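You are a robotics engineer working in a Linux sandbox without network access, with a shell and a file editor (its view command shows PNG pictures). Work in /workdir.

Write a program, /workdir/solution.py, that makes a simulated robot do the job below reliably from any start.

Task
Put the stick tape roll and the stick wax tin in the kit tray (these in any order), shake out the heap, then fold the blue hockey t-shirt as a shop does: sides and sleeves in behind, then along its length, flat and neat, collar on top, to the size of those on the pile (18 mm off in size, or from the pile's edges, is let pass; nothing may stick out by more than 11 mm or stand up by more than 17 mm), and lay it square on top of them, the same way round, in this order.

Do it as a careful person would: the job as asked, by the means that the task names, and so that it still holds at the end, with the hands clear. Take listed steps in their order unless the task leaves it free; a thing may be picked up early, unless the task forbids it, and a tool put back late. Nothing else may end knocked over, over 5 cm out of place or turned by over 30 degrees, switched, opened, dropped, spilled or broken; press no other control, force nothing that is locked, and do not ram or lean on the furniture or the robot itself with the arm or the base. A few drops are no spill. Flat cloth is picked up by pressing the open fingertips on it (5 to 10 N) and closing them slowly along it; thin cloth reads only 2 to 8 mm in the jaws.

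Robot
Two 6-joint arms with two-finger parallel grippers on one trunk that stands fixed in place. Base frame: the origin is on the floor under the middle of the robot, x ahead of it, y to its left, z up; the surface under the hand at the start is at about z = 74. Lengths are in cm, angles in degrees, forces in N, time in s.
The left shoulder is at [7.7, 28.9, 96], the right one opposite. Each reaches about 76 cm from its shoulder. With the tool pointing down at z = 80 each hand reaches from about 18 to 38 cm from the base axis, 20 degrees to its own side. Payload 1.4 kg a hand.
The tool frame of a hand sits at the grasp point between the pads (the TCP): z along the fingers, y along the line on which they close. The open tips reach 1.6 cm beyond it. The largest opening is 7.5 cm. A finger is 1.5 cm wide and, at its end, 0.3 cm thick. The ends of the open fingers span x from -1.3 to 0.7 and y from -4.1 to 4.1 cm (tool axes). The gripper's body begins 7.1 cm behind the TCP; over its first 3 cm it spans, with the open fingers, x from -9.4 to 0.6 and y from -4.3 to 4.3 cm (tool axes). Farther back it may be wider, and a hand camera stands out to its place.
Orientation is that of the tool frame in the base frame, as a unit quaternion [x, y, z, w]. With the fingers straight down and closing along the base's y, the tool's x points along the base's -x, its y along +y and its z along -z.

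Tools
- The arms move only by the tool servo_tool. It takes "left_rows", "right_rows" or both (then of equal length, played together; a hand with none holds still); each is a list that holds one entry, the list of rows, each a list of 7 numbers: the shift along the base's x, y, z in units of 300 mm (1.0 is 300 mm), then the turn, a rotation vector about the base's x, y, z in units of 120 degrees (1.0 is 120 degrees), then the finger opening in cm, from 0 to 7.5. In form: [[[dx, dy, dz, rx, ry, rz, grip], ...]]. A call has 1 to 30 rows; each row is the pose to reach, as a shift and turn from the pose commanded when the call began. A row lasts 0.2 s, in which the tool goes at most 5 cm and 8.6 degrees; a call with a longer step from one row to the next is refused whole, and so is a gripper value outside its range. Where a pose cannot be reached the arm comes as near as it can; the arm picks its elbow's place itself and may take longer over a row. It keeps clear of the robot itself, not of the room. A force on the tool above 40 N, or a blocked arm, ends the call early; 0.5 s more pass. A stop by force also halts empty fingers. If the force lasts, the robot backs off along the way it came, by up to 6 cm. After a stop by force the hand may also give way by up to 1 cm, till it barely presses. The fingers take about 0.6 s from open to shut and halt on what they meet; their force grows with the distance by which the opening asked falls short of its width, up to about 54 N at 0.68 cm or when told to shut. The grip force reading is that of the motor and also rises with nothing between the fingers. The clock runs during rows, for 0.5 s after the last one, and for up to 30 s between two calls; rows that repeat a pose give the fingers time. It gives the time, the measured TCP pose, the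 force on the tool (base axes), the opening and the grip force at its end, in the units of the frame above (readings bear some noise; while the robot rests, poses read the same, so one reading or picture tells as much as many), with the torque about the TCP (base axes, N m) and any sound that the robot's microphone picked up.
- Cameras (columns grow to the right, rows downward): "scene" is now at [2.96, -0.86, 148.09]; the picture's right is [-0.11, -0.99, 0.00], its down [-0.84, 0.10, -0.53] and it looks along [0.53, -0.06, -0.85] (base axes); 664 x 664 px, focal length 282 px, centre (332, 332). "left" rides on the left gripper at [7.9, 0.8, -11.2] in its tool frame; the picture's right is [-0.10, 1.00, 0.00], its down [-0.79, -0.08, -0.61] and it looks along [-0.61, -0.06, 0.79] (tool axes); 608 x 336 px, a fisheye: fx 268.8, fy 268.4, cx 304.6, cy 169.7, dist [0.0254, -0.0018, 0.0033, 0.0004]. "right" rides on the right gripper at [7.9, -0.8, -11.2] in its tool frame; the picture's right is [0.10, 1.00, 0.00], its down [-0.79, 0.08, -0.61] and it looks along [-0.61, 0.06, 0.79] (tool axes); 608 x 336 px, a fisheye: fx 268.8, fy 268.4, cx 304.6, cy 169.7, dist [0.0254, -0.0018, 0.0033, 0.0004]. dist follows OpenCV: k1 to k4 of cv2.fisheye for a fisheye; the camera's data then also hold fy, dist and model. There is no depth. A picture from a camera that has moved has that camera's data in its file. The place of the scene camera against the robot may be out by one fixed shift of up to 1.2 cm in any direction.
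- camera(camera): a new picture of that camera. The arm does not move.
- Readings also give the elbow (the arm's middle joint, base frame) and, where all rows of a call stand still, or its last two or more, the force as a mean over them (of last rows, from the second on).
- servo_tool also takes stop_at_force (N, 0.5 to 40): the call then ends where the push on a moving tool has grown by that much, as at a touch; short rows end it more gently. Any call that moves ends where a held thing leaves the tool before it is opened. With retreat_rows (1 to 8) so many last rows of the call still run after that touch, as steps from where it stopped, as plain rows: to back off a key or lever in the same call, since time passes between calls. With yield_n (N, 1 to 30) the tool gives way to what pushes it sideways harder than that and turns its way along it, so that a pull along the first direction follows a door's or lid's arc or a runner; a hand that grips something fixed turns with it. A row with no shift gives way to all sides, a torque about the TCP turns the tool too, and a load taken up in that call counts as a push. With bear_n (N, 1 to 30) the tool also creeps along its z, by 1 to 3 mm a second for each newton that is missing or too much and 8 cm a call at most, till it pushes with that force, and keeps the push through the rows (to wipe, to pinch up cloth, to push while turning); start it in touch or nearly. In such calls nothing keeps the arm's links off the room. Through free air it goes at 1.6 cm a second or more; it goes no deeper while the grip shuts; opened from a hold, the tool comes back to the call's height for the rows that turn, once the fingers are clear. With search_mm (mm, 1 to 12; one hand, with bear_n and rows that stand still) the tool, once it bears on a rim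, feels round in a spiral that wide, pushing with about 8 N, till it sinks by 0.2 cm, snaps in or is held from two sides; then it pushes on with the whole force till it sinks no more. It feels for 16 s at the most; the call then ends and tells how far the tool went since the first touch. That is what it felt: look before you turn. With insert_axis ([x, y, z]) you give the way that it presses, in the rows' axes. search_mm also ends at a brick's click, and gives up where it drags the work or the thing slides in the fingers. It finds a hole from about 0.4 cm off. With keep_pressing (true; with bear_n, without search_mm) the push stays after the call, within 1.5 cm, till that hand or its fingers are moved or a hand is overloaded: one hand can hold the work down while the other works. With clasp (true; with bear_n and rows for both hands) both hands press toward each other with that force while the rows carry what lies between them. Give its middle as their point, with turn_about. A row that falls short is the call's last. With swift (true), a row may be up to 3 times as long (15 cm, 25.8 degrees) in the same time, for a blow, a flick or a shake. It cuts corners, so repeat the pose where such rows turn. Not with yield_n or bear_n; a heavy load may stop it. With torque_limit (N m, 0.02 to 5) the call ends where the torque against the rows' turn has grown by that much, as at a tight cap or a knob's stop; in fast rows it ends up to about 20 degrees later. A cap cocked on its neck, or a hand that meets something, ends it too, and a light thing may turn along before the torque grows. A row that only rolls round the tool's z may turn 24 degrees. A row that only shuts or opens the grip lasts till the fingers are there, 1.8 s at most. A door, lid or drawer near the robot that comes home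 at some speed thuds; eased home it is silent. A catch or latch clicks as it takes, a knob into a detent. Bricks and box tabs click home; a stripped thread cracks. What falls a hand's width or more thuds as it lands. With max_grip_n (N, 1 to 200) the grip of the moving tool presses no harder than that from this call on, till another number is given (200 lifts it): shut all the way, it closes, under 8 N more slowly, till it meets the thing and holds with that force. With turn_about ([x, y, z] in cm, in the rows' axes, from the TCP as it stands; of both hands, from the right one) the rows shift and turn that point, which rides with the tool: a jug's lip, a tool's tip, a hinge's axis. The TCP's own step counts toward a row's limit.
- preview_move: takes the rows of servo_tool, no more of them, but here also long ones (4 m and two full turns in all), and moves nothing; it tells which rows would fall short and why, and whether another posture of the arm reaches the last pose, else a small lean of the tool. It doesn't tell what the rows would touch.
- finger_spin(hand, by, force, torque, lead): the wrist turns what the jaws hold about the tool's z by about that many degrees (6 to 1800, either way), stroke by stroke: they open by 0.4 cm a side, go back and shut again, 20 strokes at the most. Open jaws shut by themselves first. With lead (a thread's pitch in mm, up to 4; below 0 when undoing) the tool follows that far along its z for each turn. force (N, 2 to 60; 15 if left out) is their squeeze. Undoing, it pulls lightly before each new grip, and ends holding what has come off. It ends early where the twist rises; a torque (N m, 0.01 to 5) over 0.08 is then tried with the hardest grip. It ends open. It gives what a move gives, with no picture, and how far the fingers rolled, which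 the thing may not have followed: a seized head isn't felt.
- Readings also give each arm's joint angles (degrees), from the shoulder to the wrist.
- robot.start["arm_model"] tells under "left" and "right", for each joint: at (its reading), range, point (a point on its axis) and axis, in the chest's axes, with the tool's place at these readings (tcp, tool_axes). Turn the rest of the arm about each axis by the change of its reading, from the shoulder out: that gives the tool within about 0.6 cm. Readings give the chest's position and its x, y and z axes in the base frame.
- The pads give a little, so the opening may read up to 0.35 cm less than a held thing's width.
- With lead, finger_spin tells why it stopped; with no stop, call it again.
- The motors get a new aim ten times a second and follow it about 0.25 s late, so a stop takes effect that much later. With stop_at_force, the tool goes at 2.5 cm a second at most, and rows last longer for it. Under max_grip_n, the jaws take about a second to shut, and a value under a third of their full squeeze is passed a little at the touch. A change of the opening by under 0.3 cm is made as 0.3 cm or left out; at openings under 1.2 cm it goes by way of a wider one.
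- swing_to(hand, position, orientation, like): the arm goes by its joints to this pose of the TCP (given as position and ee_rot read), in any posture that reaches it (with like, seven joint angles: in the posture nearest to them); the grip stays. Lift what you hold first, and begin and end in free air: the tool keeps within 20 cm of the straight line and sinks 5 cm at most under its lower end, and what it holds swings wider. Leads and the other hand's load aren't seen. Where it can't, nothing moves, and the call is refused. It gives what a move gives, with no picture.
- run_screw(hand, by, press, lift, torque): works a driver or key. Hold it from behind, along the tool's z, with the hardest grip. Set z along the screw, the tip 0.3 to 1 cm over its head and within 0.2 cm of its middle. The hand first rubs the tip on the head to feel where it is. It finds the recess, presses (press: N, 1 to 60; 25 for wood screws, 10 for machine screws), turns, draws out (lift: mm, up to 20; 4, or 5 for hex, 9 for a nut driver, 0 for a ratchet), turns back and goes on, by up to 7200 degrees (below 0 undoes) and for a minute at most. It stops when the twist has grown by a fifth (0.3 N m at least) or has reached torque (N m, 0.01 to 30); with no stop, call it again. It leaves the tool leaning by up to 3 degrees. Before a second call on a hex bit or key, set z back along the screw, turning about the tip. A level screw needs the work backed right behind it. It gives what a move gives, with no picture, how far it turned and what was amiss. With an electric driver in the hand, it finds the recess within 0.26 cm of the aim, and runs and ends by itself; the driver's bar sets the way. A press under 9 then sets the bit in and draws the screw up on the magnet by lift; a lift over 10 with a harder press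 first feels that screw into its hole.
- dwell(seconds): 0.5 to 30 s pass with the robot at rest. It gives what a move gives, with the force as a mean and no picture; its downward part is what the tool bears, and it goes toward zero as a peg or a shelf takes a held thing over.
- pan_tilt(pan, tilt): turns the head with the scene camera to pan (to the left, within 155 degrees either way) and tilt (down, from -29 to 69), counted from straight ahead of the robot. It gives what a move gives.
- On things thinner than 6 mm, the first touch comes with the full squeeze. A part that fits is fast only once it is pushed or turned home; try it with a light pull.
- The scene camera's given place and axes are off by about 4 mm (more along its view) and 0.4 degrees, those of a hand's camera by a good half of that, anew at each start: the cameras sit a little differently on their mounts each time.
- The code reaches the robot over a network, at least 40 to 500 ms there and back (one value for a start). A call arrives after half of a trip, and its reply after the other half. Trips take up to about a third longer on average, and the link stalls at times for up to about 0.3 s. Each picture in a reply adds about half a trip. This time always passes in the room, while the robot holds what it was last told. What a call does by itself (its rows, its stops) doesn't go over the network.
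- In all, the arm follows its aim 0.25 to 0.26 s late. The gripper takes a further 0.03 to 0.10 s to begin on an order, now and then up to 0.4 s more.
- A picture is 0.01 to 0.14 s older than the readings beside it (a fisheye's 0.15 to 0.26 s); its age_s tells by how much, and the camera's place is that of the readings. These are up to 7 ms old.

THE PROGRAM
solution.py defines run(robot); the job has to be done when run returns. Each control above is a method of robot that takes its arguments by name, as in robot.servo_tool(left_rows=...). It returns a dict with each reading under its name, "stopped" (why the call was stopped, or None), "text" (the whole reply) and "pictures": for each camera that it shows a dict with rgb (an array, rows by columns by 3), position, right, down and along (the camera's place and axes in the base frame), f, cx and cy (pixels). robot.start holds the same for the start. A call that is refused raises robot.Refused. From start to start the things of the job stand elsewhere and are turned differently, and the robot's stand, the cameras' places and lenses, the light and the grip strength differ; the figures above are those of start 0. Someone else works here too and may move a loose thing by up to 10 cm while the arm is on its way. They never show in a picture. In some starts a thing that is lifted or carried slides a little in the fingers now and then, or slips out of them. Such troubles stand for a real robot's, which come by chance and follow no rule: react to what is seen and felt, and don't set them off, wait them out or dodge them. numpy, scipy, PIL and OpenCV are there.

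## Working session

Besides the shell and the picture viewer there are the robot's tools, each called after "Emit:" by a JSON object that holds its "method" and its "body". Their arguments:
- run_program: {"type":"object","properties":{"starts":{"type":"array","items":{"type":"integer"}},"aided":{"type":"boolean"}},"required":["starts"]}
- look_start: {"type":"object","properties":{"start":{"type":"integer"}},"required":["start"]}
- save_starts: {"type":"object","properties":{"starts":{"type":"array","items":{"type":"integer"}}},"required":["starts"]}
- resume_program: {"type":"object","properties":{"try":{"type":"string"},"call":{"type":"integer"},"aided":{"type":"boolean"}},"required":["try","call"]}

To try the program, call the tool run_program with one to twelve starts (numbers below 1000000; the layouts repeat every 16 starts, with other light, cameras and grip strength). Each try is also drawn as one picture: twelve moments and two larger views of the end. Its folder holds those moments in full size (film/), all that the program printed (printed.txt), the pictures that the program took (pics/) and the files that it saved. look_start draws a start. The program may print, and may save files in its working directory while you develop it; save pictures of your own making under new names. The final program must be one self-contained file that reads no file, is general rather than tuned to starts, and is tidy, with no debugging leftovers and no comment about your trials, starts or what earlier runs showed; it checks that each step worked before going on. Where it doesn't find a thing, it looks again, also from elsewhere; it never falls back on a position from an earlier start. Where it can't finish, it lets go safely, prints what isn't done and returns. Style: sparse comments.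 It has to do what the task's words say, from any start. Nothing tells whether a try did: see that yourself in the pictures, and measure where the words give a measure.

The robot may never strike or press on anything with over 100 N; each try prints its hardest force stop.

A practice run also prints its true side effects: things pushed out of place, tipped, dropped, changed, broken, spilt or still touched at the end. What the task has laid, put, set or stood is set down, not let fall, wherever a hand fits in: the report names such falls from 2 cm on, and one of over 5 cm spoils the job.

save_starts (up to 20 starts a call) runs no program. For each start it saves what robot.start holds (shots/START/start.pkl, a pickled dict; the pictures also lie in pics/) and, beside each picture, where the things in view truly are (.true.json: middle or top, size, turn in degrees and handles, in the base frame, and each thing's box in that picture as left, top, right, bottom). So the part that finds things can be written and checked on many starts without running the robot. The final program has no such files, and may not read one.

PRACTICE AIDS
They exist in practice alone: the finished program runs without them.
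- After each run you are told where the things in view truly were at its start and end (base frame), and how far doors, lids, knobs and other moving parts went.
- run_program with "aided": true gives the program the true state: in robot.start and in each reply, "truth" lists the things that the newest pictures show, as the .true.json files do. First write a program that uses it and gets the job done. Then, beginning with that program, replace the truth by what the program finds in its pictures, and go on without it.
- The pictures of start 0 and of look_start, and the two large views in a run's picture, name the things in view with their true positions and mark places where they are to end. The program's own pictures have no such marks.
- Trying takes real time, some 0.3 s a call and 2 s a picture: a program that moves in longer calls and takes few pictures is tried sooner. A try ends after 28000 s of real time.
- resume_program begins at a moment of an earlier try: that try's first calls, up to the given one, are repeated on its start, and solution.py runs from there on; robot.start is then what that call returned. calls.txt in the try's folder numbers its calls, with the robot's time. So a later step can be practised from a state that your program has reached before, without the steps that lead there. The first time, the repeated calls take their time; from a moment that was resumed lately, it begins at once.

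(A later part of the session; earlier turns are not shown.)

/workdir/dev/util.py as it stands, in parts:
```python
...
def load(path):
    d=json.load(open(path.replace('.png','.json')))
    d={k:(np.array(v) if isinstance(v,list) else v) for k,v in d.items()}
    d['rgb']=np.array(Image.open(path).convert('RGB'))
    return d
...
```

```bash
cd /workdir; cat dev/vis.py dev/moves.py
```

```text
# ---------------------------------------------------------------- seeing

RES = 0.25
BOX = (8.0, 100.0, -110.0, 60.0)
GRID = np.stack(np.broadcast_arrays(np.arange(BOX[1], BOX[0], -RES)[:, None], np.arange(BOX[3], BOX[2], -RES)[None, :]), -1)


def to_cell(p):
    p = np.asarray(p, float)
    return np.stack([(BOX[3] - p[..., 1]) / RES, (BOX[1] - p[..., 0]) / RES], -1)


def to_base(c):
    c = np.asarray(c, float)
    return np.stack([BOX[1] - c[..., 1] * RES, BOX[3] - c[..., 0] * RES], -1)


def lift(P, z):
    P = np.asarray(P, float)
    return np.concatenate([P[..., :2], np.broadcast_to(np.asarray(z, float), P.shape[:-1])[..., None]], -1)


def sample(img, uv, border=0):
    uv = np.asarray(uv, np.float32)
    flat = uv.ndim == 2
    uv = uv[None] if flat else uv
    out = cv2.remap(img, uv[..., 0].copy(), uv[..., 1].copy(), cv2.INTER_LINEAR, borderValue=border)
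    return out[0] if flat else out


def disc(r):
    n = 2 * int(round(r)) + 1
    return cv2.getStructuringElement(cv2.MORPH_ELLIPSE, (n, n))


def blobs(mask):
    n, lab, st, _ = cv2.connectedComponentsWithStats(mask.astype(np.uint8))
    return [lab == i for i in sorted(range(1, n), key=lambda i: -st[i, 4])[:12]]


def filled(mask):
    cs, _ = cv2.findContours(mask.astype(np.uint8), cv2.RETR_EXTERNAL, cv2.CHAIN_APPROX_NONE)
    return cv2.drawContours(np.zeros(mask.shape, np.uint8), cs, -1, 1, -1) > 0


def outline(mask):
    cs, _ = cv2.findContours(mask.astype(np.uint8), cv2.RETR_EXTERNAL, cv2.CHAIN_APPROX_NONE)
    return max(cs, key=len)[:, 0].astype(float)


class View:
    """A picture, its colours taken relative to the table's and sorted into the things of the job."""

    def __init__(self, pic, hand=None, opening=None, white=None):
        self.pic = pic
        img = cv2.GaussianBlur(pic['rgb'].astype(np.float32), (0, 0), 0.7)
        self.free = np.ones(img.shape[:2], bool)
        if hand:
            self.free = ~self.own_fingers(hand, opening)
        top = sample(img * self.free[..., None], self.pixel(lift(GRID[60:280:4, ::4], TABLE))).reshape(-1, 3)
        pale = top[(top.min(1) > 0.62 * top.max(1)) & (top.max(1) > 70)]
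        if len(pale) > 60:
            white = np.median(pale[pale.sum(1) >= np.percentile(pale.sum(1), 40)], axis=0)
        self.white = white if white is not None else np.full(3, 180.0)
        self.norm = img / self.white.astype(np.float32)
        r, g, b = np.moveaxis(self.norm, -1, 0)
        hi, lo = self.norm.max(-1), self.norm.min(-1)
        self.masks = {
            'blue': (b > 1.5 * r + 0.02) & (b > 1.27 * g),
            'teal': (g > 1.35 * r + 0.04) & (b < 1.25 * g) & (b > 0.7 * g),
            'yellow': (b < 0.55 * g) & (g > 0.62 * r) & (r > 0.45),
            'red': (r > 1.7 * g + 0.03) & (r > 1.7 * b),
            'dark': (hi < 0.45) & (b < 1.35 * r + 0.02) & (r < 1.7 * g + 0.03),
            'pale': (lo > 0.55) & (lo > 0.78 * hi)}
        self.masks = {k: m & self.free for k, m in self.masks.items()}

    def pixel(self, P):
        return project(self.pic, P) - 0.5

    def point(self, uv, z):
        return on_plane(self.pic, np.asarray(uv, float) + 0.5, z)

    def own_fingers(self, hand, opening):
        p, R = hand
        out = np.zeros(self.pic['rgb'].shape[:2], np.uint8)
        for s in (-1, 1):
            y = opening / 2
            pts = [(x, s * (y + t), z) for z, xs, ts in ((1.7, (-1.4, 0.6), (-0.25, 0.5)), (-4.5, (-5.5, 0.7), (-0.3, 2.2)),
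                                                          (-7.1, (-7.0, 0.7), (-0.3, 2.2))) for x in xs for t in ts]
            cv2.fillConvexPoly(out, cv2.convexHull(self.pixel(p + np.array(pts) @ R.T).astype(np.int32)), 1)
        body = [(x, y, z) for x, z in ((-9.4, -6.8), (0.8, -6.8), (0.8, -12.0)) for y in np.linspace(-5, 5, 7)]
        cv2.fillConvexPoly(out, cv2.convexHull(self.pixel(p + np.array(body) @ R.T).astype(np.int32)), 1)
        v, u = np.indices(out.shape)
        return (out > 0) | (np.hypot(u - self.pic['cx'], v - self.pic['cy']) > 1.08 * self.pic['f'])

    def plan(self, name, z=TABLE):
        img = self.free if name == 'free' else self.masks[name]
        return sample(img.astype(np.float32), self.pixel(lift(GRID, z))) > 0.5

    def fit_solid(self, inside, shape, start, spread):
        """Moves a convex solid, shape(params) -> corners, till its silhouette covers the inside pixels best."""
        gain = inside.astype(np.float32) - (self.masks['pale'] & ~inside)

        def score(q):
            hull = cv2.convexHull(self.pixel(shape(q)).astype(np.float32))[:, 0]
            lo = np.clip(np.floor(hull.min(0)).astype(int) - 1, 0, gain.shape[::-1])
            hi = np.clip(np.ceil(hull.max(0)).astype(int) + 2, 0, gain.shape[::-1])
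            if min(hi - lo) < 2:
                return -1e9
            m = np.zeros((hi - lo)[::-1] * 3, np.uint8)
            cv2.fillConvexPoly(m, np.round(((hull - lo) * 3 + 1) * 16).astype(np.int32), 255, shift=4)
            m = cv2.resize(m, None, fx=1 / 3, fy=1 / 3, interpolation=cv2.INTER_AREA)
            return float((m * gain[lo[1]:hi[1], lo[0]:hi[0]]).sum()) / 255

        return climb(score, start, spread)


def climb(score, start, spread, levels=5):
    q, step = np.array(start, float), np.array(spread, float)
    best = score(q)
    for _ in range(levels):
        for _ in range(12):
            before = best
            for i in range(len(q)):
                for s in (1, -1):
                    t = q.copy()
                    t[i] += s * step[i]
                    v = score(t)
                    if v > best:
                        q, best = t, v
            if best == before:
                break
        step /= 2
    return q, best


def box_corners(q, size, z0, z1):
    u, v = dirv(q[2]) * size[0] / 2, dirv(q[2] + 90) * size[1] / 2
    return np.array([xyz(q[:2] + a * u + b * v, z) for a in (-1, 1) for b in (-1, 1) for z in (z0, z1)])


ROUND = {'tape roll': ('dark', 5.7), 'wax tin': ('teal', 5.0)}
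ROUND_TOP = TABLE + 2.5
TRAY = (18.0, 13.0, 3.5)
RING = np.array([dirv(a) for a in range(0, 360, 15)])


def find_round(view, name, near=None, within=14.0, edge=BOX[0]):
    colour, size = ROUND[name]
    mask = view.plan(colour, ROUND_TOP - 0.6) & (GRID[..., 0] > edge + 0.5)
    if near is not None:
        mask &= np.linalg.norm(GRID - near, axis=-1) < within + size / 2
    mask = filled(cv2.morphologyEx(mask.astype(np.uint8), cv2.MORPH_CLOSE, disc(3)))
    found = []
    for m in blobs(cv2.morphologyEx(mask.astype(np.uint8), cv2.MORPH_OPEN, disc(3))):
        pts = GRID[m]
        ratio = m.sum() * RES ** 2 / (math.pi * size ** 2 / 4)
        if 0.4 < ratio < 2.0 and np.linalg.norm(pts - pts.mean(0), axis=1).max() < 0.9 * size:
            found.append((abs(math.log(ratio / 1.15)), tuple(pts.mean(0))))
    if not found:
        return None
    c = np.array(min(found)[1])
    if colour == 'teal':
        heights, inside = (ROUND_TOP - 0.8, ROUND_TOP), view.masks[colour]
    else:
        heights, inside = (TABLE, ROUND_TOP), view.masks[colour]
    inside = filled(cv2.morphologyEx(inside.astype(np.uint8), cv2.MORPH_CLOSE, disc(1)))
    q, _ = view.fit_solid(inside, lambda q: np.concatenate([lift(q + RING * size / 2, z) for z in heights]), c, (0.5, 0.5))
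    return q


def find_tray(view, near=None, edge=BOX[0]):
    """x, y and the heading of the long side."""
    mask = view.plan('yellow', TABLE + 2) & (GRID[..., 0] > edge)
    mask &= GRID[..., 1] < 45 if near is None else np.linalg.norm(GRID - near[:2], axis=-1) < 24
    parts = [m for m in blobs(mask) if m.sum() * RES ** 2 > 4]
    if sum(m.sum() for m in parts) * RES ** 2 < 50:
        return None
    c = GRID[parts[0]].mean(0)
    c = np.concatenate([GRID[m] for m in parts if np.linalg.norm(GRID[m].mean(0) - c) < 16]).mean(0)
    starts = [(*c, a) for a in range(0, 180, 30)] if near is None else [near, (*c, near[2])]
    fits = [view.fit_solid(view.masks['yellow'], lambda q: box_corners(q, TRAY, TABLE, TABLE + TRAY[2]), s, (1.5, 1.5, 8))
            for s in starts]
    return max(fits, key=lambda f: f[1])[0]


def find_edge(view):
    """x of the table's front edge."""
    top = (view.plan('pale') | view.plan('blue'))[:, (GRID[0, :, 1] < 20) & (GRID[0, :, 1] > -35)].mean(1)
    xs = GRID[:, 0, 0]
    gone = (top < 0.3) & (xs < 40)
    return float(xs[np.argmax(gone)]) + 1.0


# ---------------------------------------------------------------- moving cloth

TIP = 1.6


def tip_of(A, hand):
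    p, R = A.cmd[hand]
    return p + TIP * R[:, 2]


def facing(hand, p, off=0.0):
    return tool(heading(np.asarray(p)[:2] - base_of(hand)) + off)


def tip_pose(hand, tip, R, need=5.0):
    """The tool with its fingertips at tip, leaned away from the arm's base by as little as it takes."""
    v = unit(np.asarray(tip)[:2] - base_of(hand))
    best = (-1e9, None)
    for a in np.arange(0, 100, 1.5):
        R2 = rot([v[1], -v[0], 0], a) @ R
        p = tip - TIP * R2[:, 2]
        m = margin(hand, p, R2)
        if m >= need:
            return p, R2
        best = max(best, (m, (p, R2)), key=lambda b: b[0])
    return best[1]


def yaw_of(R):
    """The heading that the tool would face if it were stood upright."""
    axis = np.cross(R[:, 2], [0, 0, -1.0])
    up = rot(axis, math.degrees(math.acos(np.clip(-R[2, 2], -1, 1)))) @ R if np.linalg.norm(axis) > 1e-6 else R
    return heading(-up[:2, 0])


def trace(A, hand, tips, yaw=None, pitch=0.0):
    """Rows that take the fingertips through tips while the tool turns evenly to yaw and gives up its lean."""
    R0 = A.cmd[hand][1]
    y0 = yaw_of(R0)
    if yaw is None:
        yaw = y0
    radial = heading(np.asarray(tips[-1])[:2] - base_of(hand))
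    here = heading(A.cmd[hand][0][:2] - base_of(hand))
    turn = radial + wrap(yaw - radial) - here - wrap(y0 - here)
    lean0 = Rot.from_matrix(R0 @ tool(y0).T).as_rotvec()
    rows = []
    for i, tip in enumerate(tips):
        t = (i + 1) / len(tips)
        R = Rot.from_rotvec(lean0 * (1 - t)).as_matrix() @ tool(y0 + turn * t, pitch * t)
        rows.append((*tip_pose(hand, np.asarray(tip, float), R), A.grip[hand]))
    return rows


def straight(a, b, n):
    return [np.asarray(a) + (np.asarray(b) - np.asarray(a)) * (i + 1) / n for i in range(n)]


def through(points, step=4.0, n=None):
    """Evenly spaced points along a polyline, without its first."""
    points = np.array(points, float)
    s = np.r_[0, np.cumsum(np.linalg.norm(np.diff(points, axis=0), axis=1))]
    n = n or max(1, math.ceil(s[-1] / step))
    return list(np.stack([np.interp(np.arange(1, n + 1) / n * s[-1], s, c) for c in points.T], 1))


def glide(A, paths, step=4.0, **kw):
    """paths: hand -> (way points of the fingertips, heading of the tool at the end)."""
    n = max(len(through([tip_of(A, h)] + list(p), step)) for h, (p, _) in paths.items())
    return A.play({h: trace(A, h, through([tip_of(A, h)] + list(p), n=n), yaw) for h, (p, yaw) in paths.items()}, **kw)


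def arch(a, b, height, n=12):
    ts = np.arange(1, n + 1) / n
    return [a + (b - a) * (0.5 * t + 0.25 * (1 - math.cos(math.pi * t))) + [0, 0, height * math.sin(math.pi * t)] for t in ts]


def shake(A, hands, depth=9.0):
    A.play({h: [(A.cmd[h][0] - [0, 0, depth * k], A.cmd[h][1], 0) for k in (1, 1, 0, 0, 1, 1, 0, 0, 0, 0)] for h in hands}, swift=True)


def pinch(A, spec, opening=3.5, force=6, z=TABLE):
    """spec: hand -> (point, R)"""
    A.travel({h: (xyz(p, z + 0.7) - TIP * R[:, 2], R, opening) for h, (p, R) in spec.items()}, clear=z + 10)
    for h in spec: state(A, h, 'near')
    A.play({h: [A.now(h)] * 6 for h in spec}, bear_n=force)
    for h in spec: state(A, h, 'bear')
    gs = list(np.arange(opening - 0.6, 1.25, -0.6)) + [0, 0]
    A.play({h: [(A.cmd[h][0] + [0, 0, 0.01 * (-1) ** i], A.cmd[h][1], g) for i, g in enumerate(gs)] for h in spec}, bear_n=force)
    for h in spec: state(A, h, 'closed')


def release(A, hands, opening=2.5, away=(0, 0, 0)):
    A.play({h: [(*A.cmd[h], opening)] for h in hands})
    rows = {}
    for h in hands:
        p, R = A.cmd[h]
        p = p + [0, 0, 7] + np.array(away)
        rows[h] = A.line(h, p, leaned(h, p, R), n=3)
    A.play(rows)
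```

```bash
cd /workdir; cat dev/things.py dev/common.py dev/e6.py dev/probe.py
```

```text
# ---------------------------------------------------------------- tape roll and wax tin

GRASP_Z = TABLE + 2.1


def in_tray(p, tray):
    d = p - tray[:2]
    return abs(d @ dirv(tray[2])) < TRAY[0] / 2 - 1 and abs(d @ dirv(tray[2] + 90)) < TRAY[1] / 2 - 1


def tray_point(tray, slot):
    return tray[:2] + slot[0] * dirv(tray[2]) + slot[1] * dirv(tray[2] + 90)


def choose_slot(tray, hand, taken):
    """A place in the tray, in its own axes, that leaves room for the other thing."""
    slots = [np.array([a, b]) for a in np.arange(-5, 5.1, 0.5) for b in np.arange(-2.2, 2.3, 1.1)]

    def cost(s):
        far = np.linalg.norm(tray_point(tray, s) - base_of(hand))
        return 0.4 * max(far - 61, 0) ** 2 + abs(s[1]) + 1.5 * max(abs(s[0]) - 4, 0)

    def crowding(s, t):
        return 2.0 * max(8.0 - np.linalg.norm(s - t), 0) ** 2

    if taken is None:
        pair = min(((s, t) for s in slots for t in slots), key=lambda st: cost(st[0]) + cost(st[1]) + crowding(*st))
        return max(pair, key=lambda s: np.linalg.norm(tray_point(tray, s) - base_of(hand)))
    d = taken - tray[:2]
    other = np.array([d @ dirv(tray[2]), d @ dirv(tray[2] + 90)])
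    return min(slots, key=lambda s: cost(s) + crowding(s, other))


def holding_point(p, R, z):
    return xyz(p - 0.6 * R[:2, 2] + 0.3 * R[:2, 0], z)


def plan_carry(hand, p, target, obstacles):
    """Tool orientations for taking a round thing at p and for setting it down, still level, at target."""
    room = cv2.distanceTransform((~obstacles).astype(np.uint8), cv2.DIST_L2, 3) * RES
    best = None
    for pitch in range(0, 46, 5):
        for tip in (0, 5, 10, 15):
            put = tool(heading(target - base_of(hand)), pitch + tip)
            if pitch + tip > 50 or min(margin(hand, holding_point(target, put, GRASP_Z + h), put) for h in (0.5, 5)) < 3:
                continue
            for off in range(-75, 76, 15):
                take = tool(heading(p - base_of(hand)) + off, pitch)
                at = holding_point(p, take, GRASP_Z)
                if min(margin(hand, at + [0, 0, h], take) for h in (0, 6)) < 3 or ik(hand, at, take)[0][2] > 140:
                    continue
                spots = [p + s * 4.2 * take[:2, 1] for s in (-1, 1)]
                cost = 0.1 * pitch + 0.6 * tip + 0.03 * abs(off) + 4 * np.maximum(2.0 - sample(room, to_cell(spots), 9), 0).sum()
                if pitch > 25:
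                    cost += 0.15 * (pitch - 25) * max(4.0 - sample(room, to_cell([(at + take @ [7.9, 0, -11.2])[:2]]), 9)[0], 0)
                if best is None or cost < best[0]:
                    best = (cost, take, put)
            break
    return best


def stow(A, name, view, tray, p, taken):
    size = ROUND[name][1]
    obstacles = view.plan('blue') | view.plan('yellow', TABLE + 2) | view.plan('teal', ROUND_TOP) | (
        view.plan('dark', ROUND_TOP - 1) & (GRID[..., 0] > A.edge))
    obstacles &= np.linalg.norm(GRID - p, axis=-1) > size / 2 + 1.2
    options = []
    for hand in SIDE:
        slot = choose_slot(tray, hand, taken)
        plan = plan_carry(hand, p, tray_point(tray, slot), obstacles)
        if plan:
            options.append((*plan, hand, slot))
    if not options:
        return
    _, take, put, hand, slot = min(options, key=lambda o: o[0])
    log(name, hand, p, slot, 'take', take[:, 2], 'put', put[:, 2])
    A.travel({hand: (holding_point(p, take, GRASP_Z + 5.5), take, 7.5)})
    for _ in range(4):
        seen = find_round(A.close_up(hand), name, p, edge=A.edge - 1)
        if seen is None or np.linalg.norm(seen - p) > 3.5:
            return A.park(hand)
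        aim = holding_point(seen, take, GRASP_Z)
        miss = aim[:2] - A.pos(hand)[:2]
        log('  seen', seen, 'miss', miss)
        p, over = seen, A.cmd[hand][0] + xyz(miss, 0)
        if np.linalg.norm(miss) < 1.0:
            break
        A.move(hand, over, n=2)
    low = over + [0, 0, GRASP_Z - A.pos(hand)[2]]
    A.play({hand: A.line(hand, over) + A.line(hand, low, n=4, start=(over, take, 7.5))})
    A.move(hand, grip=0, max_grip_n=20)
    state(A, hand, 'gripped')
    level = A.pos(hand)[2]
    held = abs(A.width(hand) - size) < 0.8
    if not held:
        A.move(hand, grip=7.5, max_grip_n=200)
    A.move(hand, low + [0, 0, 7], leaned(hand, low + [0, 0, 7], take), n=3)
    if held:
        over = holding_point(tray_point(tray, slot), put, level + 7)
        A.travel({hand: (over, leaned(hand, over, put), 0)}, clear=GRASP_Z + 8)
        seen = find_tray(A.close_up(hand), tray, A.edge)
        log('  tray', tray, seen)
        if seen is not None and np.linalg.norm(seen[:2] - tray[:2]) < 14:
            tray = seen
        if abs(A.width(hand) - size) < 1.0:
            drift = A.cmd[hand][0] - A.pos(hand)
            low = holding_point(tray_point(tray, slot), put, level + 0.6 + 2.5 * max(take[2, 2] - put[2, 2], put[2, 2] - take[2, 2])) + drift
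            over = xyz(low, level + 5.5)
            put = leaned(hand, over, put, 1.0)
            A.play({hand: A.line(hand, over, put, n=2) + A.line(hand, low, n=5, start=(over, put, 0))})
            state(A, hand, 'put')
        A.move(hand, grip=min(size + 1.0, 7.5), max_grip_n=200)
        over = A.cmd[hand][0] + [0, 0, 8] - 2 * xyz(put[:, 2], 0)
        A.move(hand, over, leaned(hand, over, put), n=4)
    A.park(hand)


def stow_both(A):
    for _ in range(9):
        view = A.scene()
        tray = find_tray(view, edge=A.edge)
        found = {name: find_round(view, name, edge=A.edge) for name in ROUND}
        log('things', tray, found)
        if tray is None:
            continue
        inside = {name: p for name, p in found.items() if p is not None and in_tray(p, tray)}
        if len(inside) == len(ROUND):
            return True
        for name, p in found.items():
            if p is not None and name not in inside:
                stow(A, name, view, tray, p, next(iter(inside.values()), None))
                break
    return False

import os
START = int(os.getcwd().split('start')[-1].split('_')[0])
NAMES = ['hemR', 'hemL', 'slvL', 'slvR', 'neck']


def corners(A):
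    sh = shirt_truth(A)
    return np.array(sh['own_corners'] + [sh['neck']])


def held(A, tag=''):
    V = A.scene()
    sh = shirt_truth(A)
    pts = corners(A)
    for h in SIDE:
        if A.grip[h] == 0:
            d = np.linalg.norm(pts - A.pos(h), axis=1)
            log('  HELD', tag, h, 'w', A.width(h), NAMES[d.argmin()], d.min().round(1))
    log('  PTS', tag, pts.round(0).astype(int).tolist(), 'open', sh['lies_open'], 'top', sh['top_z'])
    return V


def grab(A, spots, opening=4.0, z=TABLE):
    spec = {}
    for h, (p, f) in spots.items():
        pp = pinch_pose(h, p, f, slack=90) or (99, radial(h, p), 40)
        log('grab', h, p, f, pp)
        spec[h] = (p, tool(pp[1], pp[2]))
    pinch(A, spec, opening=opening, z=z)


def radial(h, p):
    return heading(np.asarray(p)[:2] - base_of(h))


def stretch(A, x, yc, z, start, most, dz=0):
    pts = {h: np.array([x, yc + s * start / 2, z - s * dz / 2]) for h, s in SIDE.items()}
    glide(A, {h: ([xyz(0.5 * (tip_of(A, h) + p), 0.25 * tip_of(A, h)[2] + 0.75 * p[2]), p], radial(h, p)) for h, p in pts.items()})
    shake(A, SIDE)
    for h in SIDE: state(A, h, 'slack')
    glide(A, {h: ([np.array([x, yc + s * most / 2, z - s * dz / 2])], None) for h, s in SIDE.items()}, step=1.0, stop_at_force=9)
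    for h in SIDE: state(A, h, 'taut')
    L = np.linalg.norm(tip_of(A, 'left') - tip_of(A, 'right'))
    log('TAUT', L, A.last['stopped'])
    return tip_of(A, 'left')[1] - tip_of(A, 'right')[1] - 2.0


PSI = {2: 17, 4: 17, 11: 0, 12: 24, 9: 2, 7: -18, 1: 27, 15: 12, 3: 5}
PILE = {1: (45.4, -72.9), 2: (44.4, -66.2), 3: (50.2, -67.1), 4: (43.6, -63.6), 11: (40.8, -61), 12: (48.1, -62.2), 15: (38.1, -81.1)}


class Frame:
    def __init__(self, origin, yaw):
        self.o, self.yaw, self.u, self.v = np.array(origin, float), yaw, dirv(yaw), dirv(yaw + 90)

    def __call__(self, a, b, z=None):
        p = self.o + a * self.u + b * self.v
        return p if z is None else xyz(p, z)

    def local(self, p):
        d = np.asarray(p)[..., :2] - self.o
        return np.stack([d @ self.u, d @ self.v], -1)


def blue_points(A, V, z=TABLE + 0.6):
    return GRID[filled(blobs(V.plan('blue', z))[0])] + A.off


def oblong(pts, yaw):
    """Frame at the middle of the near end, length, and widths along it."""
    for _ in range(3):
        F = Frame(pts.mean(0), yaw)
        a, b = F.local(pts).T
        lo, hi = np.percentile(a, [1, 99])
        at = lo + (hi - lo) * np.linspace(0.12, 0.88, 9)
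        sides = np.array([[b[np.abs(a - t) < 0.6].min(), b[np.abs(a - t) < 0.6].max()] for t in at])
        slope, mid = np.polyfit(at, sides.mean(1), 1)
        yaw += math.degrees(math.atan(slope))
    w = sides[:, 1] - sides[:, 0]
    ends = np.array([[a[np.abs(b - mid - t) < 0.6].min(), a[np.abs(b - mid - t) < 0.6].max()] for t in np.linspace(-0.35, 0.35, 7) * w.min()])
    lo, hi = np.median(ends, 0)
    log('  oblong', F(lo, mid), round(yaw, 1), 'L', round(hi - lo, 1), 'w', w.round(1))
    return Frame(F(lo, mid), yaw), hi - lo, w


def fold_sides(A):
    oc = corners(A)[:, :2]
    hem = (oc[0] + oc[1]) / 2
    F = Frame(hem, heading(oc[4] - hem))
    h = 'right'
    for s in (-1, 1):
        grab(A, {h: (F(33, s * 23), F.yaw + s * 10)}, opening=3.5)
        t = tip_of(A, h)
        A.play({h: trace(A, h, arch(t, F(36, s * (22.0 - 23), t[2] + 1.2), 8.5), 2 * F.yaw - yaw_of(A.cmd[h][1]))})
        release(A, [h])
    for s in (-1, 1):
        held(A, 'sides')
        c = corners(A)[(s + 1) // 2, :2]
        if s * F.local(c)[1] > 7:
            grab(A, {h: (c + 1.5 * F.u - s * 0.8 * F.v, F.yaw)}, opening=3.5)
            t = tip_of(A, h)
            A.play({h: trace(A, h, arch(t, F(1.2, s * 4.0, t[2] + 1), 0.35 * abs(F.local(c)[1] - s * 4), 8))})
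            release(A, [h])
    A.park()
    return oblong(blue_points(A, held(A, 'strip')), F.yaw)


def dubins_tow(T0, th0, T1, th1, r=12.0, step=2.5):
    """Right turn, straight, right turn for the trailing point; yields point and heading."""
    c0, c1 = T0 + r * dirv(th0 - 90), T1 + r * dirv(th1 - 90)
    mid = heading(c1 - c0)
    out = []
    if th0 < mid:
        c0 = T0 + r * dirv(th0 + 90)
        d = np.linalg.norm(c1 - c0)
        mid = heading(c1 - c0) + math.degrees(math.asin(min(1, 2 * r / d)))
        out += [(c0 + r * dirv(a - 90), a) for a in np.linspace(th0, mid, int(abs(th0 - mid) / 7) + 2)]
    else:
        out += [(c0 + r * dirv(a + 90), a) for a in np.linspace(th0, mid, int(abs(th0 - mid) / 7) + 2)]
    a, b = out[-1][0], c1 + r * dirv(mid + 90)
    out += [(p, mid) for p in straight(a, b, int(np.linalg.norm(b - a) / step) + 1)]
    if abs(mid - th1) > 1:
        out += [(c1 + r * dirv(a + 90), a) for a in np.linspace(mid, th1, int(abs(th1 - mid) / 7) + 2)][1:]
    return out[1:]


def tow(A, yaw, edge_first):
    """yaw: where the collar points now, unwrapped so that the turn to the pile's is clockwise"""
    F, L, w = oblong(blue_points(A, held(A, 'packet'), TABLE + 1.2), yaw)
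    W = np.median(w)
    centre = F(L / 2, 0)
    arm = np.array([0, -W / 2 + 1.0]) if edge_first else np.array([-L / 2 + 1.4, -W / 2 + 1.4])
    d = np.linalg.norm(arm)
    ell = d + 77 / d
    psi, pc = PSI[START % 16], np.array(PILE[START % 16])
    th0, th1 = F.yaw + heading(arm), psi + heading(arm)
    pin = centre + d * dirv(th0)
    h = 'right'
    f = th0 + (90 if edge_first else 0)
    f = min((f, f + 180), key=lambda f: abs(wrap(f - radial(h, pin) - (30 if th0 - th1 > 90 else 0))))
    pitch = next(p for p in range(0, 40, 5) if margin(h, xyz(pin, 77), tool(f, p)) > 3 or p == 35)
    log('tow', pin, th0, th1, f, pitch)
    pinch(A, {h: (pin, tool(f, pitch))}, opening=5.5)
    path = dubins_tow(pin - ell * dirv(th0), th0, pc + (d - ell) * dirv(th1), th1)
    P = Frame(pc, psi)
    rows = []
    for T, th in path:
        p = T + ell * dirv(th)
        gap = np.linalg.norm(np.maximum(np.abs(P.local(p)) - [12.5, 11], 0))
        z = TABLE + 1.5 + (7.5 if edge_first else 5.0) * np.clip((14 - gap) / 9, 0, 1)
        rows.append((*tip_pose(h, xyz(p, z), tool(f + th - th0), 3), 0))
    for k, part in enumerate(np.array_split(np.arange(len(rows)), 4)):
        A.play({h: [rows[i] for i in part]})
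        held(A, 'tow')
    glide(A, {h: ([xyz(p, TABLE + 5)], None)}, step=1.5)
    release(A, [h], 3.0)
    A.park()
    oblong(blue_points(A, held(A, 'end'), TABLE + 5), psi)


def length_a(A, F, L, w, low):
    E = A.edge
    spec = {h: (F(12, s * (w[2] / 2 - 1.2)), tool(F.yaw, 0)) for h, s in SIDE.items()}
    spec['left'] = (spec['left'][0], tool(F.yaw - 15, pinch_pose('left', spec['left'][0], F.yaw - 15, slack=0)[2]))
    pinch(A, spec, opening=4)
    G = Frame([59 - L, -9], 0)
    rel = {h: F.local(tip_of(A, h)) for h in SIDE}
    glide(A, {h: ([G(*rel[h], TABLE + 1)], yaw_of(A.cmd[h][1]) - F.yaw) for h in SIDE}, step=2.5)
    release(A, list(SIDE))
    A.park()
    V = held(A, 'moved')
    pts = blue_points(A, V)
    F, L2, w = oblong(pts[pts[:, 0] > E + 2], 0)
    F = Frame(F(L2 - L, 0), F.yaw)
    grab(A, {h: (F(L - 2.0, s * (w[-1] / 2 - 1.3)), F.yaw) for h, s in SIDE.items()}, opening=4.5)
    b = {h: F.local(tip_of(A, h))[1] for h in SIDE}
    fwd = E + 1 - F.o[0]
    glide(A, {h: ([F(L - 2 + fwd * 0.5, b[h], TABLE + 6), F(L - 2 + fwd - 5, b[h], TABLE + 12)], None) for h in SIDE}, step=2.5)
    held(A, 'ahead')
    hem = F.local(corners(A)[:2].mean(0))[0]
    if low:
        way = [(hem + L - 16, 11), (hem + 22, 9), (hem + 8, 6), (hem + 1.8, 2.5)]
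    else:
        way = [(hem + L / 2 + (L / 2 - 2) * math.cos(a), 2.5 + 19 * math.sin(a)) for a in np.radians(np.arange(45, 181, 15))]
    glide(A, {h: ([F(a, b[h], TABLE + z) for a, z in way], F.yaw) for h in SIDE}, step=3.5)
    release(A, list(SIDE))
    A.park()
    return F.yaw + 180


def length_b(A, F, L, w, page):
    spec = {}
    for h, s in SIDE.items():
        p = F(1.4, s * (w[0] / 2 - 1.5))
        pp = pinch_pose(h, p, F.yaw - 15 * (s > 0), slack=0)
        spec[h] = (p, tool(pp[1], pp[2]))
    pinch(A, spec, opening=4.5)
    b = {h: F.local(tip_of(A, h))[1] for h in SIDE}
    left = np.clip(-9 - F.o[1], 0, 12) * 1.3
    glide(A, {h: ([F(2, b[h] + left * 0.6, TABLE + 8), F(0, b[h] + left, TABLE + 18)], None) for h in SIDE}, step=2.5)
    held(A, 'lifted')
    neck = corners(A)[4, :2]
    yaw = heading(neck - (tip_of(A, 'left') + tip_of(A, 'right'))[:2] / 2)
    F = Frame(neck - 48.4 * dirv(yaw), yaw)
    log('lifted', neck, yaw)
    way = [(24 + 22.3 * math.cos(a), 3 + 18 * math.sin(a)) for a in np.radians(np.arange(110, -1, -10))]
    glide(A, {h: ([F(a, b[h], TABLE + z) for a, z in way], F.yaw) for h in SIDE}, step=3.5)
    release(A, list(SIDE))
    A.park()
    F, L, w = oblong(blue_points(A, held(A, 'folded'), TABLE + 1.2), yaw)
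    W = np.median(w)
    if page:
        spots = {'left': (1.4, -W / 2 + 1.4), 'right': (L - 1.8, -W / 2 + 1.4)}
        grab(A, {'left': (F(*spots['left']), F.yaw - 45), 'right': (F(*spots['right']), F.yaw + 20)}, opening=5.5)
        a = {h: F.local(tip_of(A, h))[0] for h in SIDE}
        way = [(-W / 2 + 3, 10), (-W / 2, 18), (-W / 2 - 7, W + 1), (-W / 2 - 2, W - 6), (W / 2 - 8, 6), (W / 2 - 3, 2)]
        glide(A, {h: ([F(a[h] - 3 * min(i, 2), bb, TABLE + z) for i, (bb, z) in enumerate(way)], None) for h in SIDE}, step=3)
        release(A, list(SIDE))
        A.park()
        return F.yaw
    grab(A, {h: (F(1.4, s * (W / 2 - 1.4)), F.yaw - 15 * (s > 0)) for h, s in SIDE.items()}, opening=5.5)
    b = {h: F.local(tip_of(A, h))[1] for h in SIDE}
    G = Frame([A.edge + 2, -10], 0)
    glide(A, {h: ([F(4, b[h], TABLE + 12), F(6, b[h], TABLE + L + 2), G(0, b[h], TABLE + L + 2), G(20, b[h], TABLE + 6), G(28, b[h], TABLE + 2)], None) for h in SIDE}, step=3)
    release(A, list(SIDE))
    A.park()
    return 180


def side_hold(A):
    oc = corners(A)[:, :2]
    hem = (oc[0] + oc[1]) / 2
    F = Frame(hem, heading(oc[4] - hem))
    grab(A, {'left': (F(1.3, 17), F.yaw - 45), 'right': (F(36.3, 25.3), F.yaw + 20)})
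    glide(A, {'left': ([np.array([34, 0, 100])], -45), 'right': ([np.array([50, -28, 105])], 0)})
    yc = -18
    L = stretch(A, 54, yc, 127, 30, 44, dz=7)
    held(A, 'side')
    F1 = 29
    yl, yr = yc + L / 2, yc - L / 2
    glide(A, {'left': ([np.array([66, yl, 121])], None), 'right': ([np.array([70, yr, 129])], None)})
    glide(A, {'left': ([np.array([F1 + 4, yl, 85]), np.array([F1 - 4, yl, 79])], -30),
              'right': ([np.array([F1 + 2, yr, 92]), np.array([F1 - 7, yr, 86])], 0)})
    held(A, 'laid')
    yl = yl + 0.3
    glide(A, {'left': ([np.array([F1, yl, 80.5]), np.array([F1 + 4, yl, 79]), np.array([F1 + 6.5, yl, 75.5])], -30),
              'right': ([np.array([F1, yr, 87]), np.array([F1 + 9, yr, 83]), np.array([F1 + 14.5, yr, 76])], 0)}, step=2.5)
    release(A, list(SIDE))
    A.park()
    held(A, 'near fold')
    oc = corners(A)[:, :2]
    grab(A, {'left': (oc[0] + [-1.3, -1.3], -45), 'right': (oc[3] + [-3.3, 3.5], 0)})
    rows = {}
    for h in SIDE:
        t = tip_of(A, h)
        d = 6.3 if h == 'left' else 13.7
        rows[h] = trace(A, h, arch(t, t + [-2 * d, 0, 1.2], 0.7 * d))
    A.play(rows)
    release(A, list(SIDE))
    A.park()
    oblong(blue_points(A, held(A, 'strip')), -90)


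def heap(A):
    E = A.edge
    V = A.scene()
    pile_y = GRID[blobs(V.plan('red', TABLE + 4))[0]][:, 1].max()
    pts = GRID[blobs(V.plan('blue', TABLE + 2))[0]]
    h = 'left' if START == 13 else 'right'
    c = pts.mean(0)
    p = pts[np.argmax(np.linalg.norm(pts - c, axis=1) - 2 * np.maximum(np.linalg.norm(pts - base_of(h), axis=1) - 52, 0))]
    d = unit(p - c)
    grab(A, {h: (p - 2.5 * d, heading(d))}, opening=5, z=TABLE + 1)
    for it in range(2):
        s = SIDE[h]
        o = 'left' if h == 'right' else 'right'
        top = np.array([E + 11, -s * 20.0 - 4, 134])
        t = tip_of(A, h)
        A.play({h: trace(A, h, through([t, xyz(0.5 * (t + top), 112), top]), radial(h, top)), o: A.travel_rows(o, *A.park_pose(o))})
        shake(A, [h])
        end = np.array([E + 10, s * 34.0 - 4, 88])
        glide(A, {h: ([xyz(0.25 * top + 0.75 * end, 95), end], radial(h, end))})
        V = held(A, 'streak')
        pts = GRID[blobs(V.plan('blue', TABLE + 0.5))[0]]
        pts = pts[(pts[:, 0] > E) & (s * (pts[:, 1] - end[1]) < -8)]
        tail = pts[np.argmax(np.linalg.norm(pts - end[:2], axis=1))]
        d = unit(tail - pts[np.linalg.norm(pts - tail, axis=1) < 5].mean(0))
        log('tail', tail, d)
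        grab(A, {o: (tail - 1.8 * d, heading(-d))}, opening=4)
        if it < 1:
            A.play({h: [(*A.cmd[h], 5.0)]})
            h = o
    yc = float(np.clip(pile_y + 25, -22, -16))
    L = stretch(A, 52, yc, 118, 44, 64)
    held(A, 'both')
    glide(A, {h: ([np.array([68, yc + s * L / 2, 112]), np.array([E + 8, yc + s * L / 2, 81]), np.array([E + 3, yc + s * L / 2, 76])], 0) for h, s in SIDE.items()})
    release(A, list(SIDE))
    A.park()
    held(A, 'diag')


def run(robot):
    A = Arms(robot)
    A.park()
    A.last = robot.pan_tilt(pan=-18, tilt=55)
    V = A.scene()
    A.edge = find_edge(V)
    A.off = np.zeros(2)
    try:
        if shirt_truth(A)['lies_open'] < 0.9:
            return heap(A)
        pts = blue_points(A, V, TABLE + 0.3)
        oc = corners(A)[:, :2]
        hem = (oc[0] + oc[1]) / 2
        A.off = hem + 24.82 * unit(oc[4] - hem) - pts.mean(0)
        log('off', A.off)
        if START % 16 == 1:
            return side_hold(A)
        F, L, w = fold_sides(A)
        if START in (2, 11):
            tow(A, length_a(A, F, L, w, START == 2), START == 11)
        else:
            tow(A, length_b(A, F, L, w, START == 18), START == 18)
    except Exception:
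        import traceback
        log(traceback.format_exc())

import pickle, os
def run(robot):
    A = Arms(robot)
    A.travel({h: (np.array([36, 22 * s, 96.0]), tool(-10 * s)) for h, s in SIDE.items()})
    rng = np.random.default_rng(int(os.getcwd().split('start')[-1]))
    out = []
    def rows(h, poses):
        p0, R0 = A.cmd[h]
        return [[[*map(float, (p - p0) / 30), *map(float, np.degrees(turn_between(R0, R)) / 120), 3.0] for p, R in poses]]
    t0 = time.time()
    n = 0
    while time.time() - t0 < 100 and n < 260:
        if n % 4 == 3:
            h = 'right'
            a = rng.uniform(-80, 70); z = rng.uniform(76, 100)
            R = tool(a + rng.uniform(-90, 90), rng.uniform(-10, 25))
            poses = {h: [(xyz(base_of(h) + r * dirv(a), z), R) for r in np.linspace(34, 8, 30)]}
        else:
            c = np.array([rng.uniform(22, 55), rng.uniform(-25, 15), rng.uniform(76, 100)])
            d = xyz(dirv(90 + rng.uniform(-90, 90)), 0)
            poses = {}
            for h, s in SIDE.items():
                e = c + s * d * 9
                R = tool(heading(e[:2] - base_of(h)) + rng.uniform(-70, 70), rng.choice([0, rng.uniform(0, 35)]))
                R = leaned(h, e, R, 8)
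                poses[h] = [(c + s * d * g + [0, s * k, 0], R) for g, k in zip(np.linspace(14, 1, 30), np.linspace(12, 0, 30) ** 2 / 12)]
            if min(margin(h, *q) for h in SIDE for q in poses[h][:24:3]) < 2:
                continue
        n += 1
        try:
            r = robot.preview_move(**{h + '_rows': rows(h, p) for h, p in poses.items()})
            out.append((poses, r['text']))
        except Exception as e:
            out.append((poses, 'ERR ' + str(e)))
    pickle.dump(out, open('probe.pkl', 'wb'))
```

```bash
which gcc cc g++ clang tcc as ld rustc go node; python3 -V; pip list 2>/dev/null; nproc; free -g; lscpu | grep -E "Model name|Flags" | cut -c1-900; cd /workdir; cat dev/all.py dev/mock.py dev/show.py dev/util.py; python3 - <<'E'
import pickle,collections,re
for s in (2,3,4):
    d=pickle.load(open(f'/workdir/runs/010_start{s}/probe.pkl','rb'))
    print(len(d)); print(d[0][1]); print(d[3][1])
E
```

```text
Python 3.13.15
2
               total        used        free      shared  buff/cache   available
Mem:               3           0           3           0           0           3
Swap:              0           0           0
import os,sys
sys.path.insert(0,'/workdir/dev')
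from util import *
__name__='lib'
for _f in os.environ.get('MODS','lib vis').split():
    exec(compile(open(f'/workdir/dev/{_f}.py').read(),_f+'.py','exec'))
def hand_pose(pic,side):
    """tool pose from the camera's"""
    s=1 if side=='left' else -1
    C=np.array([[-0.10*s,1,0],[-0.79,-0.08*s,-0.61],[-0.61,-0.06*s,0.79]]).T
    U,_,V=np.linalg.svd(C); C=U@V
    R=np.stack([pic['right'],pic['down'],pic['along']],1)@C.T
    return pic['position']-R@np.array([7.9,0.8*s,-11.2]),R
def truth0(i):
    return {t['name']:t for t in json.load(open(f'/workdir/shots/{i%16}/pics/000_scene.true.json'))['things']}
"""Kinematic dry run: no physics, replays saved pictures; catches crashes and unreachable rows."""
import sys,os,pickle,json,glob,runpy,numpy as np
sys.path.insert(0,'/workdir/dev')
from util import load
import lib
from scipy.spatial.transform import Rotation as Rot
class Refused(Exception): pass
class Mock:
    Refused=Refused
    def __init__(s,i):
        s.i=i; s.start=pickle.load(open(f'/workdir/shots/{i%16}/start.pkl','rb')); s.t=0
        s.truth=json.load(open(f'/workdir/shots/{i%16}/pics/000_scene.true.json'))['things']
        s.st={h:[np.array(s.start[h+'_position']),Rot.from_quat(s.start[h+'_ee_rot']).as_matrix(),7.5] for h in lib.SIDE}
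        s.scene=load(sorted(glob.glob(f'/workdir/runs/00[45]_start{i%16}/pics/*scene.png'))[-1])
    def rep(s):
        r={'stopped':None,'clock':s.t,'pictures':{},'truth':s.truth,'text':''}
        for h,(p,R,g) in s.st.items():
            r[h+'_position']=p.round(2).tolist(); r[h+'_ee_rot']=Rot.from_matrix(R).as_quat().tolist(); r[h+'_width']=max(g,0.3); r[h+'_ft_force']=[0,0,0]; r[h+'_grasp_force']=50 if g==0 else 0
        return r
    def servo_tool(s,**k):
        n=0
        for h in lib.SIDE:
            if h+'_rows' not in k: continue
            p0,R0,_=s.st[h]; rows=k[h+'_rows'][0]; n=len(rows); assert 1<=n<=30
            prev=(p0,R0); qp=lib.ik(h,p0,R0)[0]; m=3 if k.get('swift') else 1
            for j,r in enumerate(rows):
                p=p0+np.array(r[:3])*30; R=Rot.from_rotvec(np.radians(np.array(r[3:6])*120)).as_matrix()@R0
                assert np.linalg.norm(p-prev[0])<=5*m and np.degrees(Rot.from_matrix(R@prev[1].T).magnitude())<=8.6*m
                q=lib.ik(h,p,R)[0]
                if lib.margin(h,p,R)<0 or q[2]>150 or np.abs(q-qp).max()>35*m: print(f'  t={s.t:.0f} {h} row {j}/{n} margin {lib.margin(h,p,R):.1f} p',p.round(1),'q',q.round(), 'dq',np.abs(q-qp).max().round())
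                prev=(p,R); qp=q
            s.st[h]=[p,R,r[6]]
        s.t+=0.2*n+0.7
        return s.rep()
    def dwell(s,seconds): s.t+=seconds; return s.rep()
    def pan_tilt(s,**k): return s.rep()
    def camera(s,camera):
        r=s.rep(); r['pictures']={camera:s.scene}; return r
if __name__=='__main__':
    for i in map(int,sys.argv[1:]):
        d=f'/tmp/mock/x_start{i}'; os.makedirs(d,exist_ok=True); os.chdir(d)
        if os.path.exists('log.txt'): os.remove('log.txt')
        print('start',i); g=runpy.run_path('/workdir/solution.py')
        G=g['run'].__globals__
        if os.environ.get('NOTHINGS'): G['stow_both']=lambda A:True
        G['Arms'].close_up=lambda A,h: A.scene()
        m=Mock(i); g['run'](m); print('  time',round(m.t))
import sys
from lib import *
from util import *
import os
cols=int(sys.argv[1]); ims=[];labs=[]
box=eval(os.environ.get('BOX','(15,85,-65,15)')); res=float(os.environ.get('RES',0.25)); skip=int(os.environ.get('SKIP',1)); only=os.environ.get('ONLY','')
w=int((box[3]-box[2])/res)
for d in sys.argv[2:]:
    fs=[f for f in sorted(glob.glob(d+'/pics/*.png')) if '/000_' not in f and only in f.split('/')[-1]][skip:] if os.path.isdir(d) else [d]
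    if 'PICK' in os.environ: fs=[fs[i] for i in eval(os.environ['PICK']) if -len(fs)<=i<len(fs)]
    for f in fs:
        p=load(f)
        if 'scene' in f and 'RAW' in os.environ:
            x0,y0,x1,y1=eval(os.environ['RAW']); im=cv2.resize(p['rgb'][y0:y1,x0:x1],(w,w*(y1-y0)//(x1-x0)),interpolation=cv2.INTER_CUBIC)
        else:
            im=plan_view(p,z=float(os.environ.get('Z',74.3)),box=box,res=res) if 'scene' in f else cv2.resize(p['rgb'],(w,w*336//608),interpolation=cv2.INTER_AREA)
        ims.append(im); labs.append(f.split('start')[-1].split('/')[0]+' '+f.split('/')[-1][:-4])
    while os.path.isdir(d) and len(ims)%cols and 'FLOW' not in os.environ: ims.append(np.zeros((2,2,3),np.uint8)); labs.append('')
sheet(ims,cols,'/workdir/v/a.png',labs)
import json, glob, sys, numpy as np, cv2
from PIL import Image
def load(path):
    d=json.load(open(path.replace('.png','.json')))
    d={k:(np.array(v) if isinstance(v,list) else v) for k,v in d.items()}
    d['rgb']=np.array(Image.open(path).convert('RGB'))
    return d
def sheet(ims, cols, path, labels=None, scale=1):
    h=max(i.shape[0] for i in ims); w=max(i.shape[1] for i in ims)
    rows=(len(ims)+cols-1)//cols
    W=np.zeros((rows*h,cols*w,3),np.uint8)
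    for k,i in enumerate(ims):
        i=np.ascontiguousarray(i).copy()
        if i.ndim==2: i=np.dstack([i]*3)
        if labels: cv2.putText(i,str(labels[k]),(4,16),0,0.55,(255,0,255),2)
        W[k//cols*h:k//cols*h+i.shape[0],k%cols*w:k%cols*w+i.shape[1]]=i
    if scale!=1: W=cv2.resize(W,None,fx=scale,fy=scale,interpolation=cv2.INTER_AREA if scale<1 else cv2.INTER_CUBIC)
    Image.fromarray(W).save(path)
131
every row is in reach
right hand would fall short: row 21, 22, 23, 24, 25, 26, 27, 28, 29, 30 (row 21: the arm would meet the robot's body; short by 0.6 cm and 0.0 degrees; no clear posture reaches the last pose from here)
144
every row is in reach
right hand would fall short: row 29, 30 (row 29: the arm would meet the robot's body; short by 1.0 cm and 0.0 degrees; no clear posture reaches the last pose from here)
97
right hand would fall short: row 30 (row 30: joint 4 at its end (1 is at the shoulder); short by 0.7 cm and 0.0 degrees; no clear posture reaches the last pose from here; it does with the tool turned by [13.0, -3.0, 8.0] degrees about the base axes)
right hand would fall short: row 9, 10, 11, 12, 13, 14, 15, 16, 17, 18, 19, 20, 21, 22, 23, 24, 25, 26, 27, 28, 29, 30 (row 9: the arm would meet the robot's body; short by 0.8 cm and 0.0 degrees; no clear posture reaches the last pose from here)which: no gcc in (/usr/local/sbin:/usr/local/bin:/usr/sbin:/usr/bin:/sbin:/bin)
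which: no cc in (/usr/local/sbin:/usr/local/bin:/usr/sbin:/usr/bin:/sbin:/bin)
which: no g++ in (/usr/local/sbin:/usr/local/bin:/usr/sbin:/usr/bin:/sbin:/bin)
which: no clang in (/usr/local/sbin:/usr/local/bin:/usr/sbin:/usr/bin:/sbin:/bin)
which: no tcc in (/usr/local/sbin:/usr/local/bin:/usr/sbin:/usr/bin:/sbin:/bin)
which: no as in (/usr/local/sbin:/usr/local/bin:/usr/sbin:/usr/bin:/sbin:/bin)
which: no ld in (/usr/local/sbin:/usr/local/bin:/usr/sbin:/usr/bin:/sbin:/bin)
which: no rustc in (/usr/local/sbin:/usr/local/bin:/usr/sbin:/usr/bin:/sbin:/bin)
which: no go in (/usr/local/sbin:/usr/local/bin:/usr/sbin:/usr/bin:/sbin:/bin)
which: no node in (/usr/local/sbin:/usr/local/bin:/usr/sbin:/usr/bin:/sbin:/bin)
bash: lscpu: command not found
```

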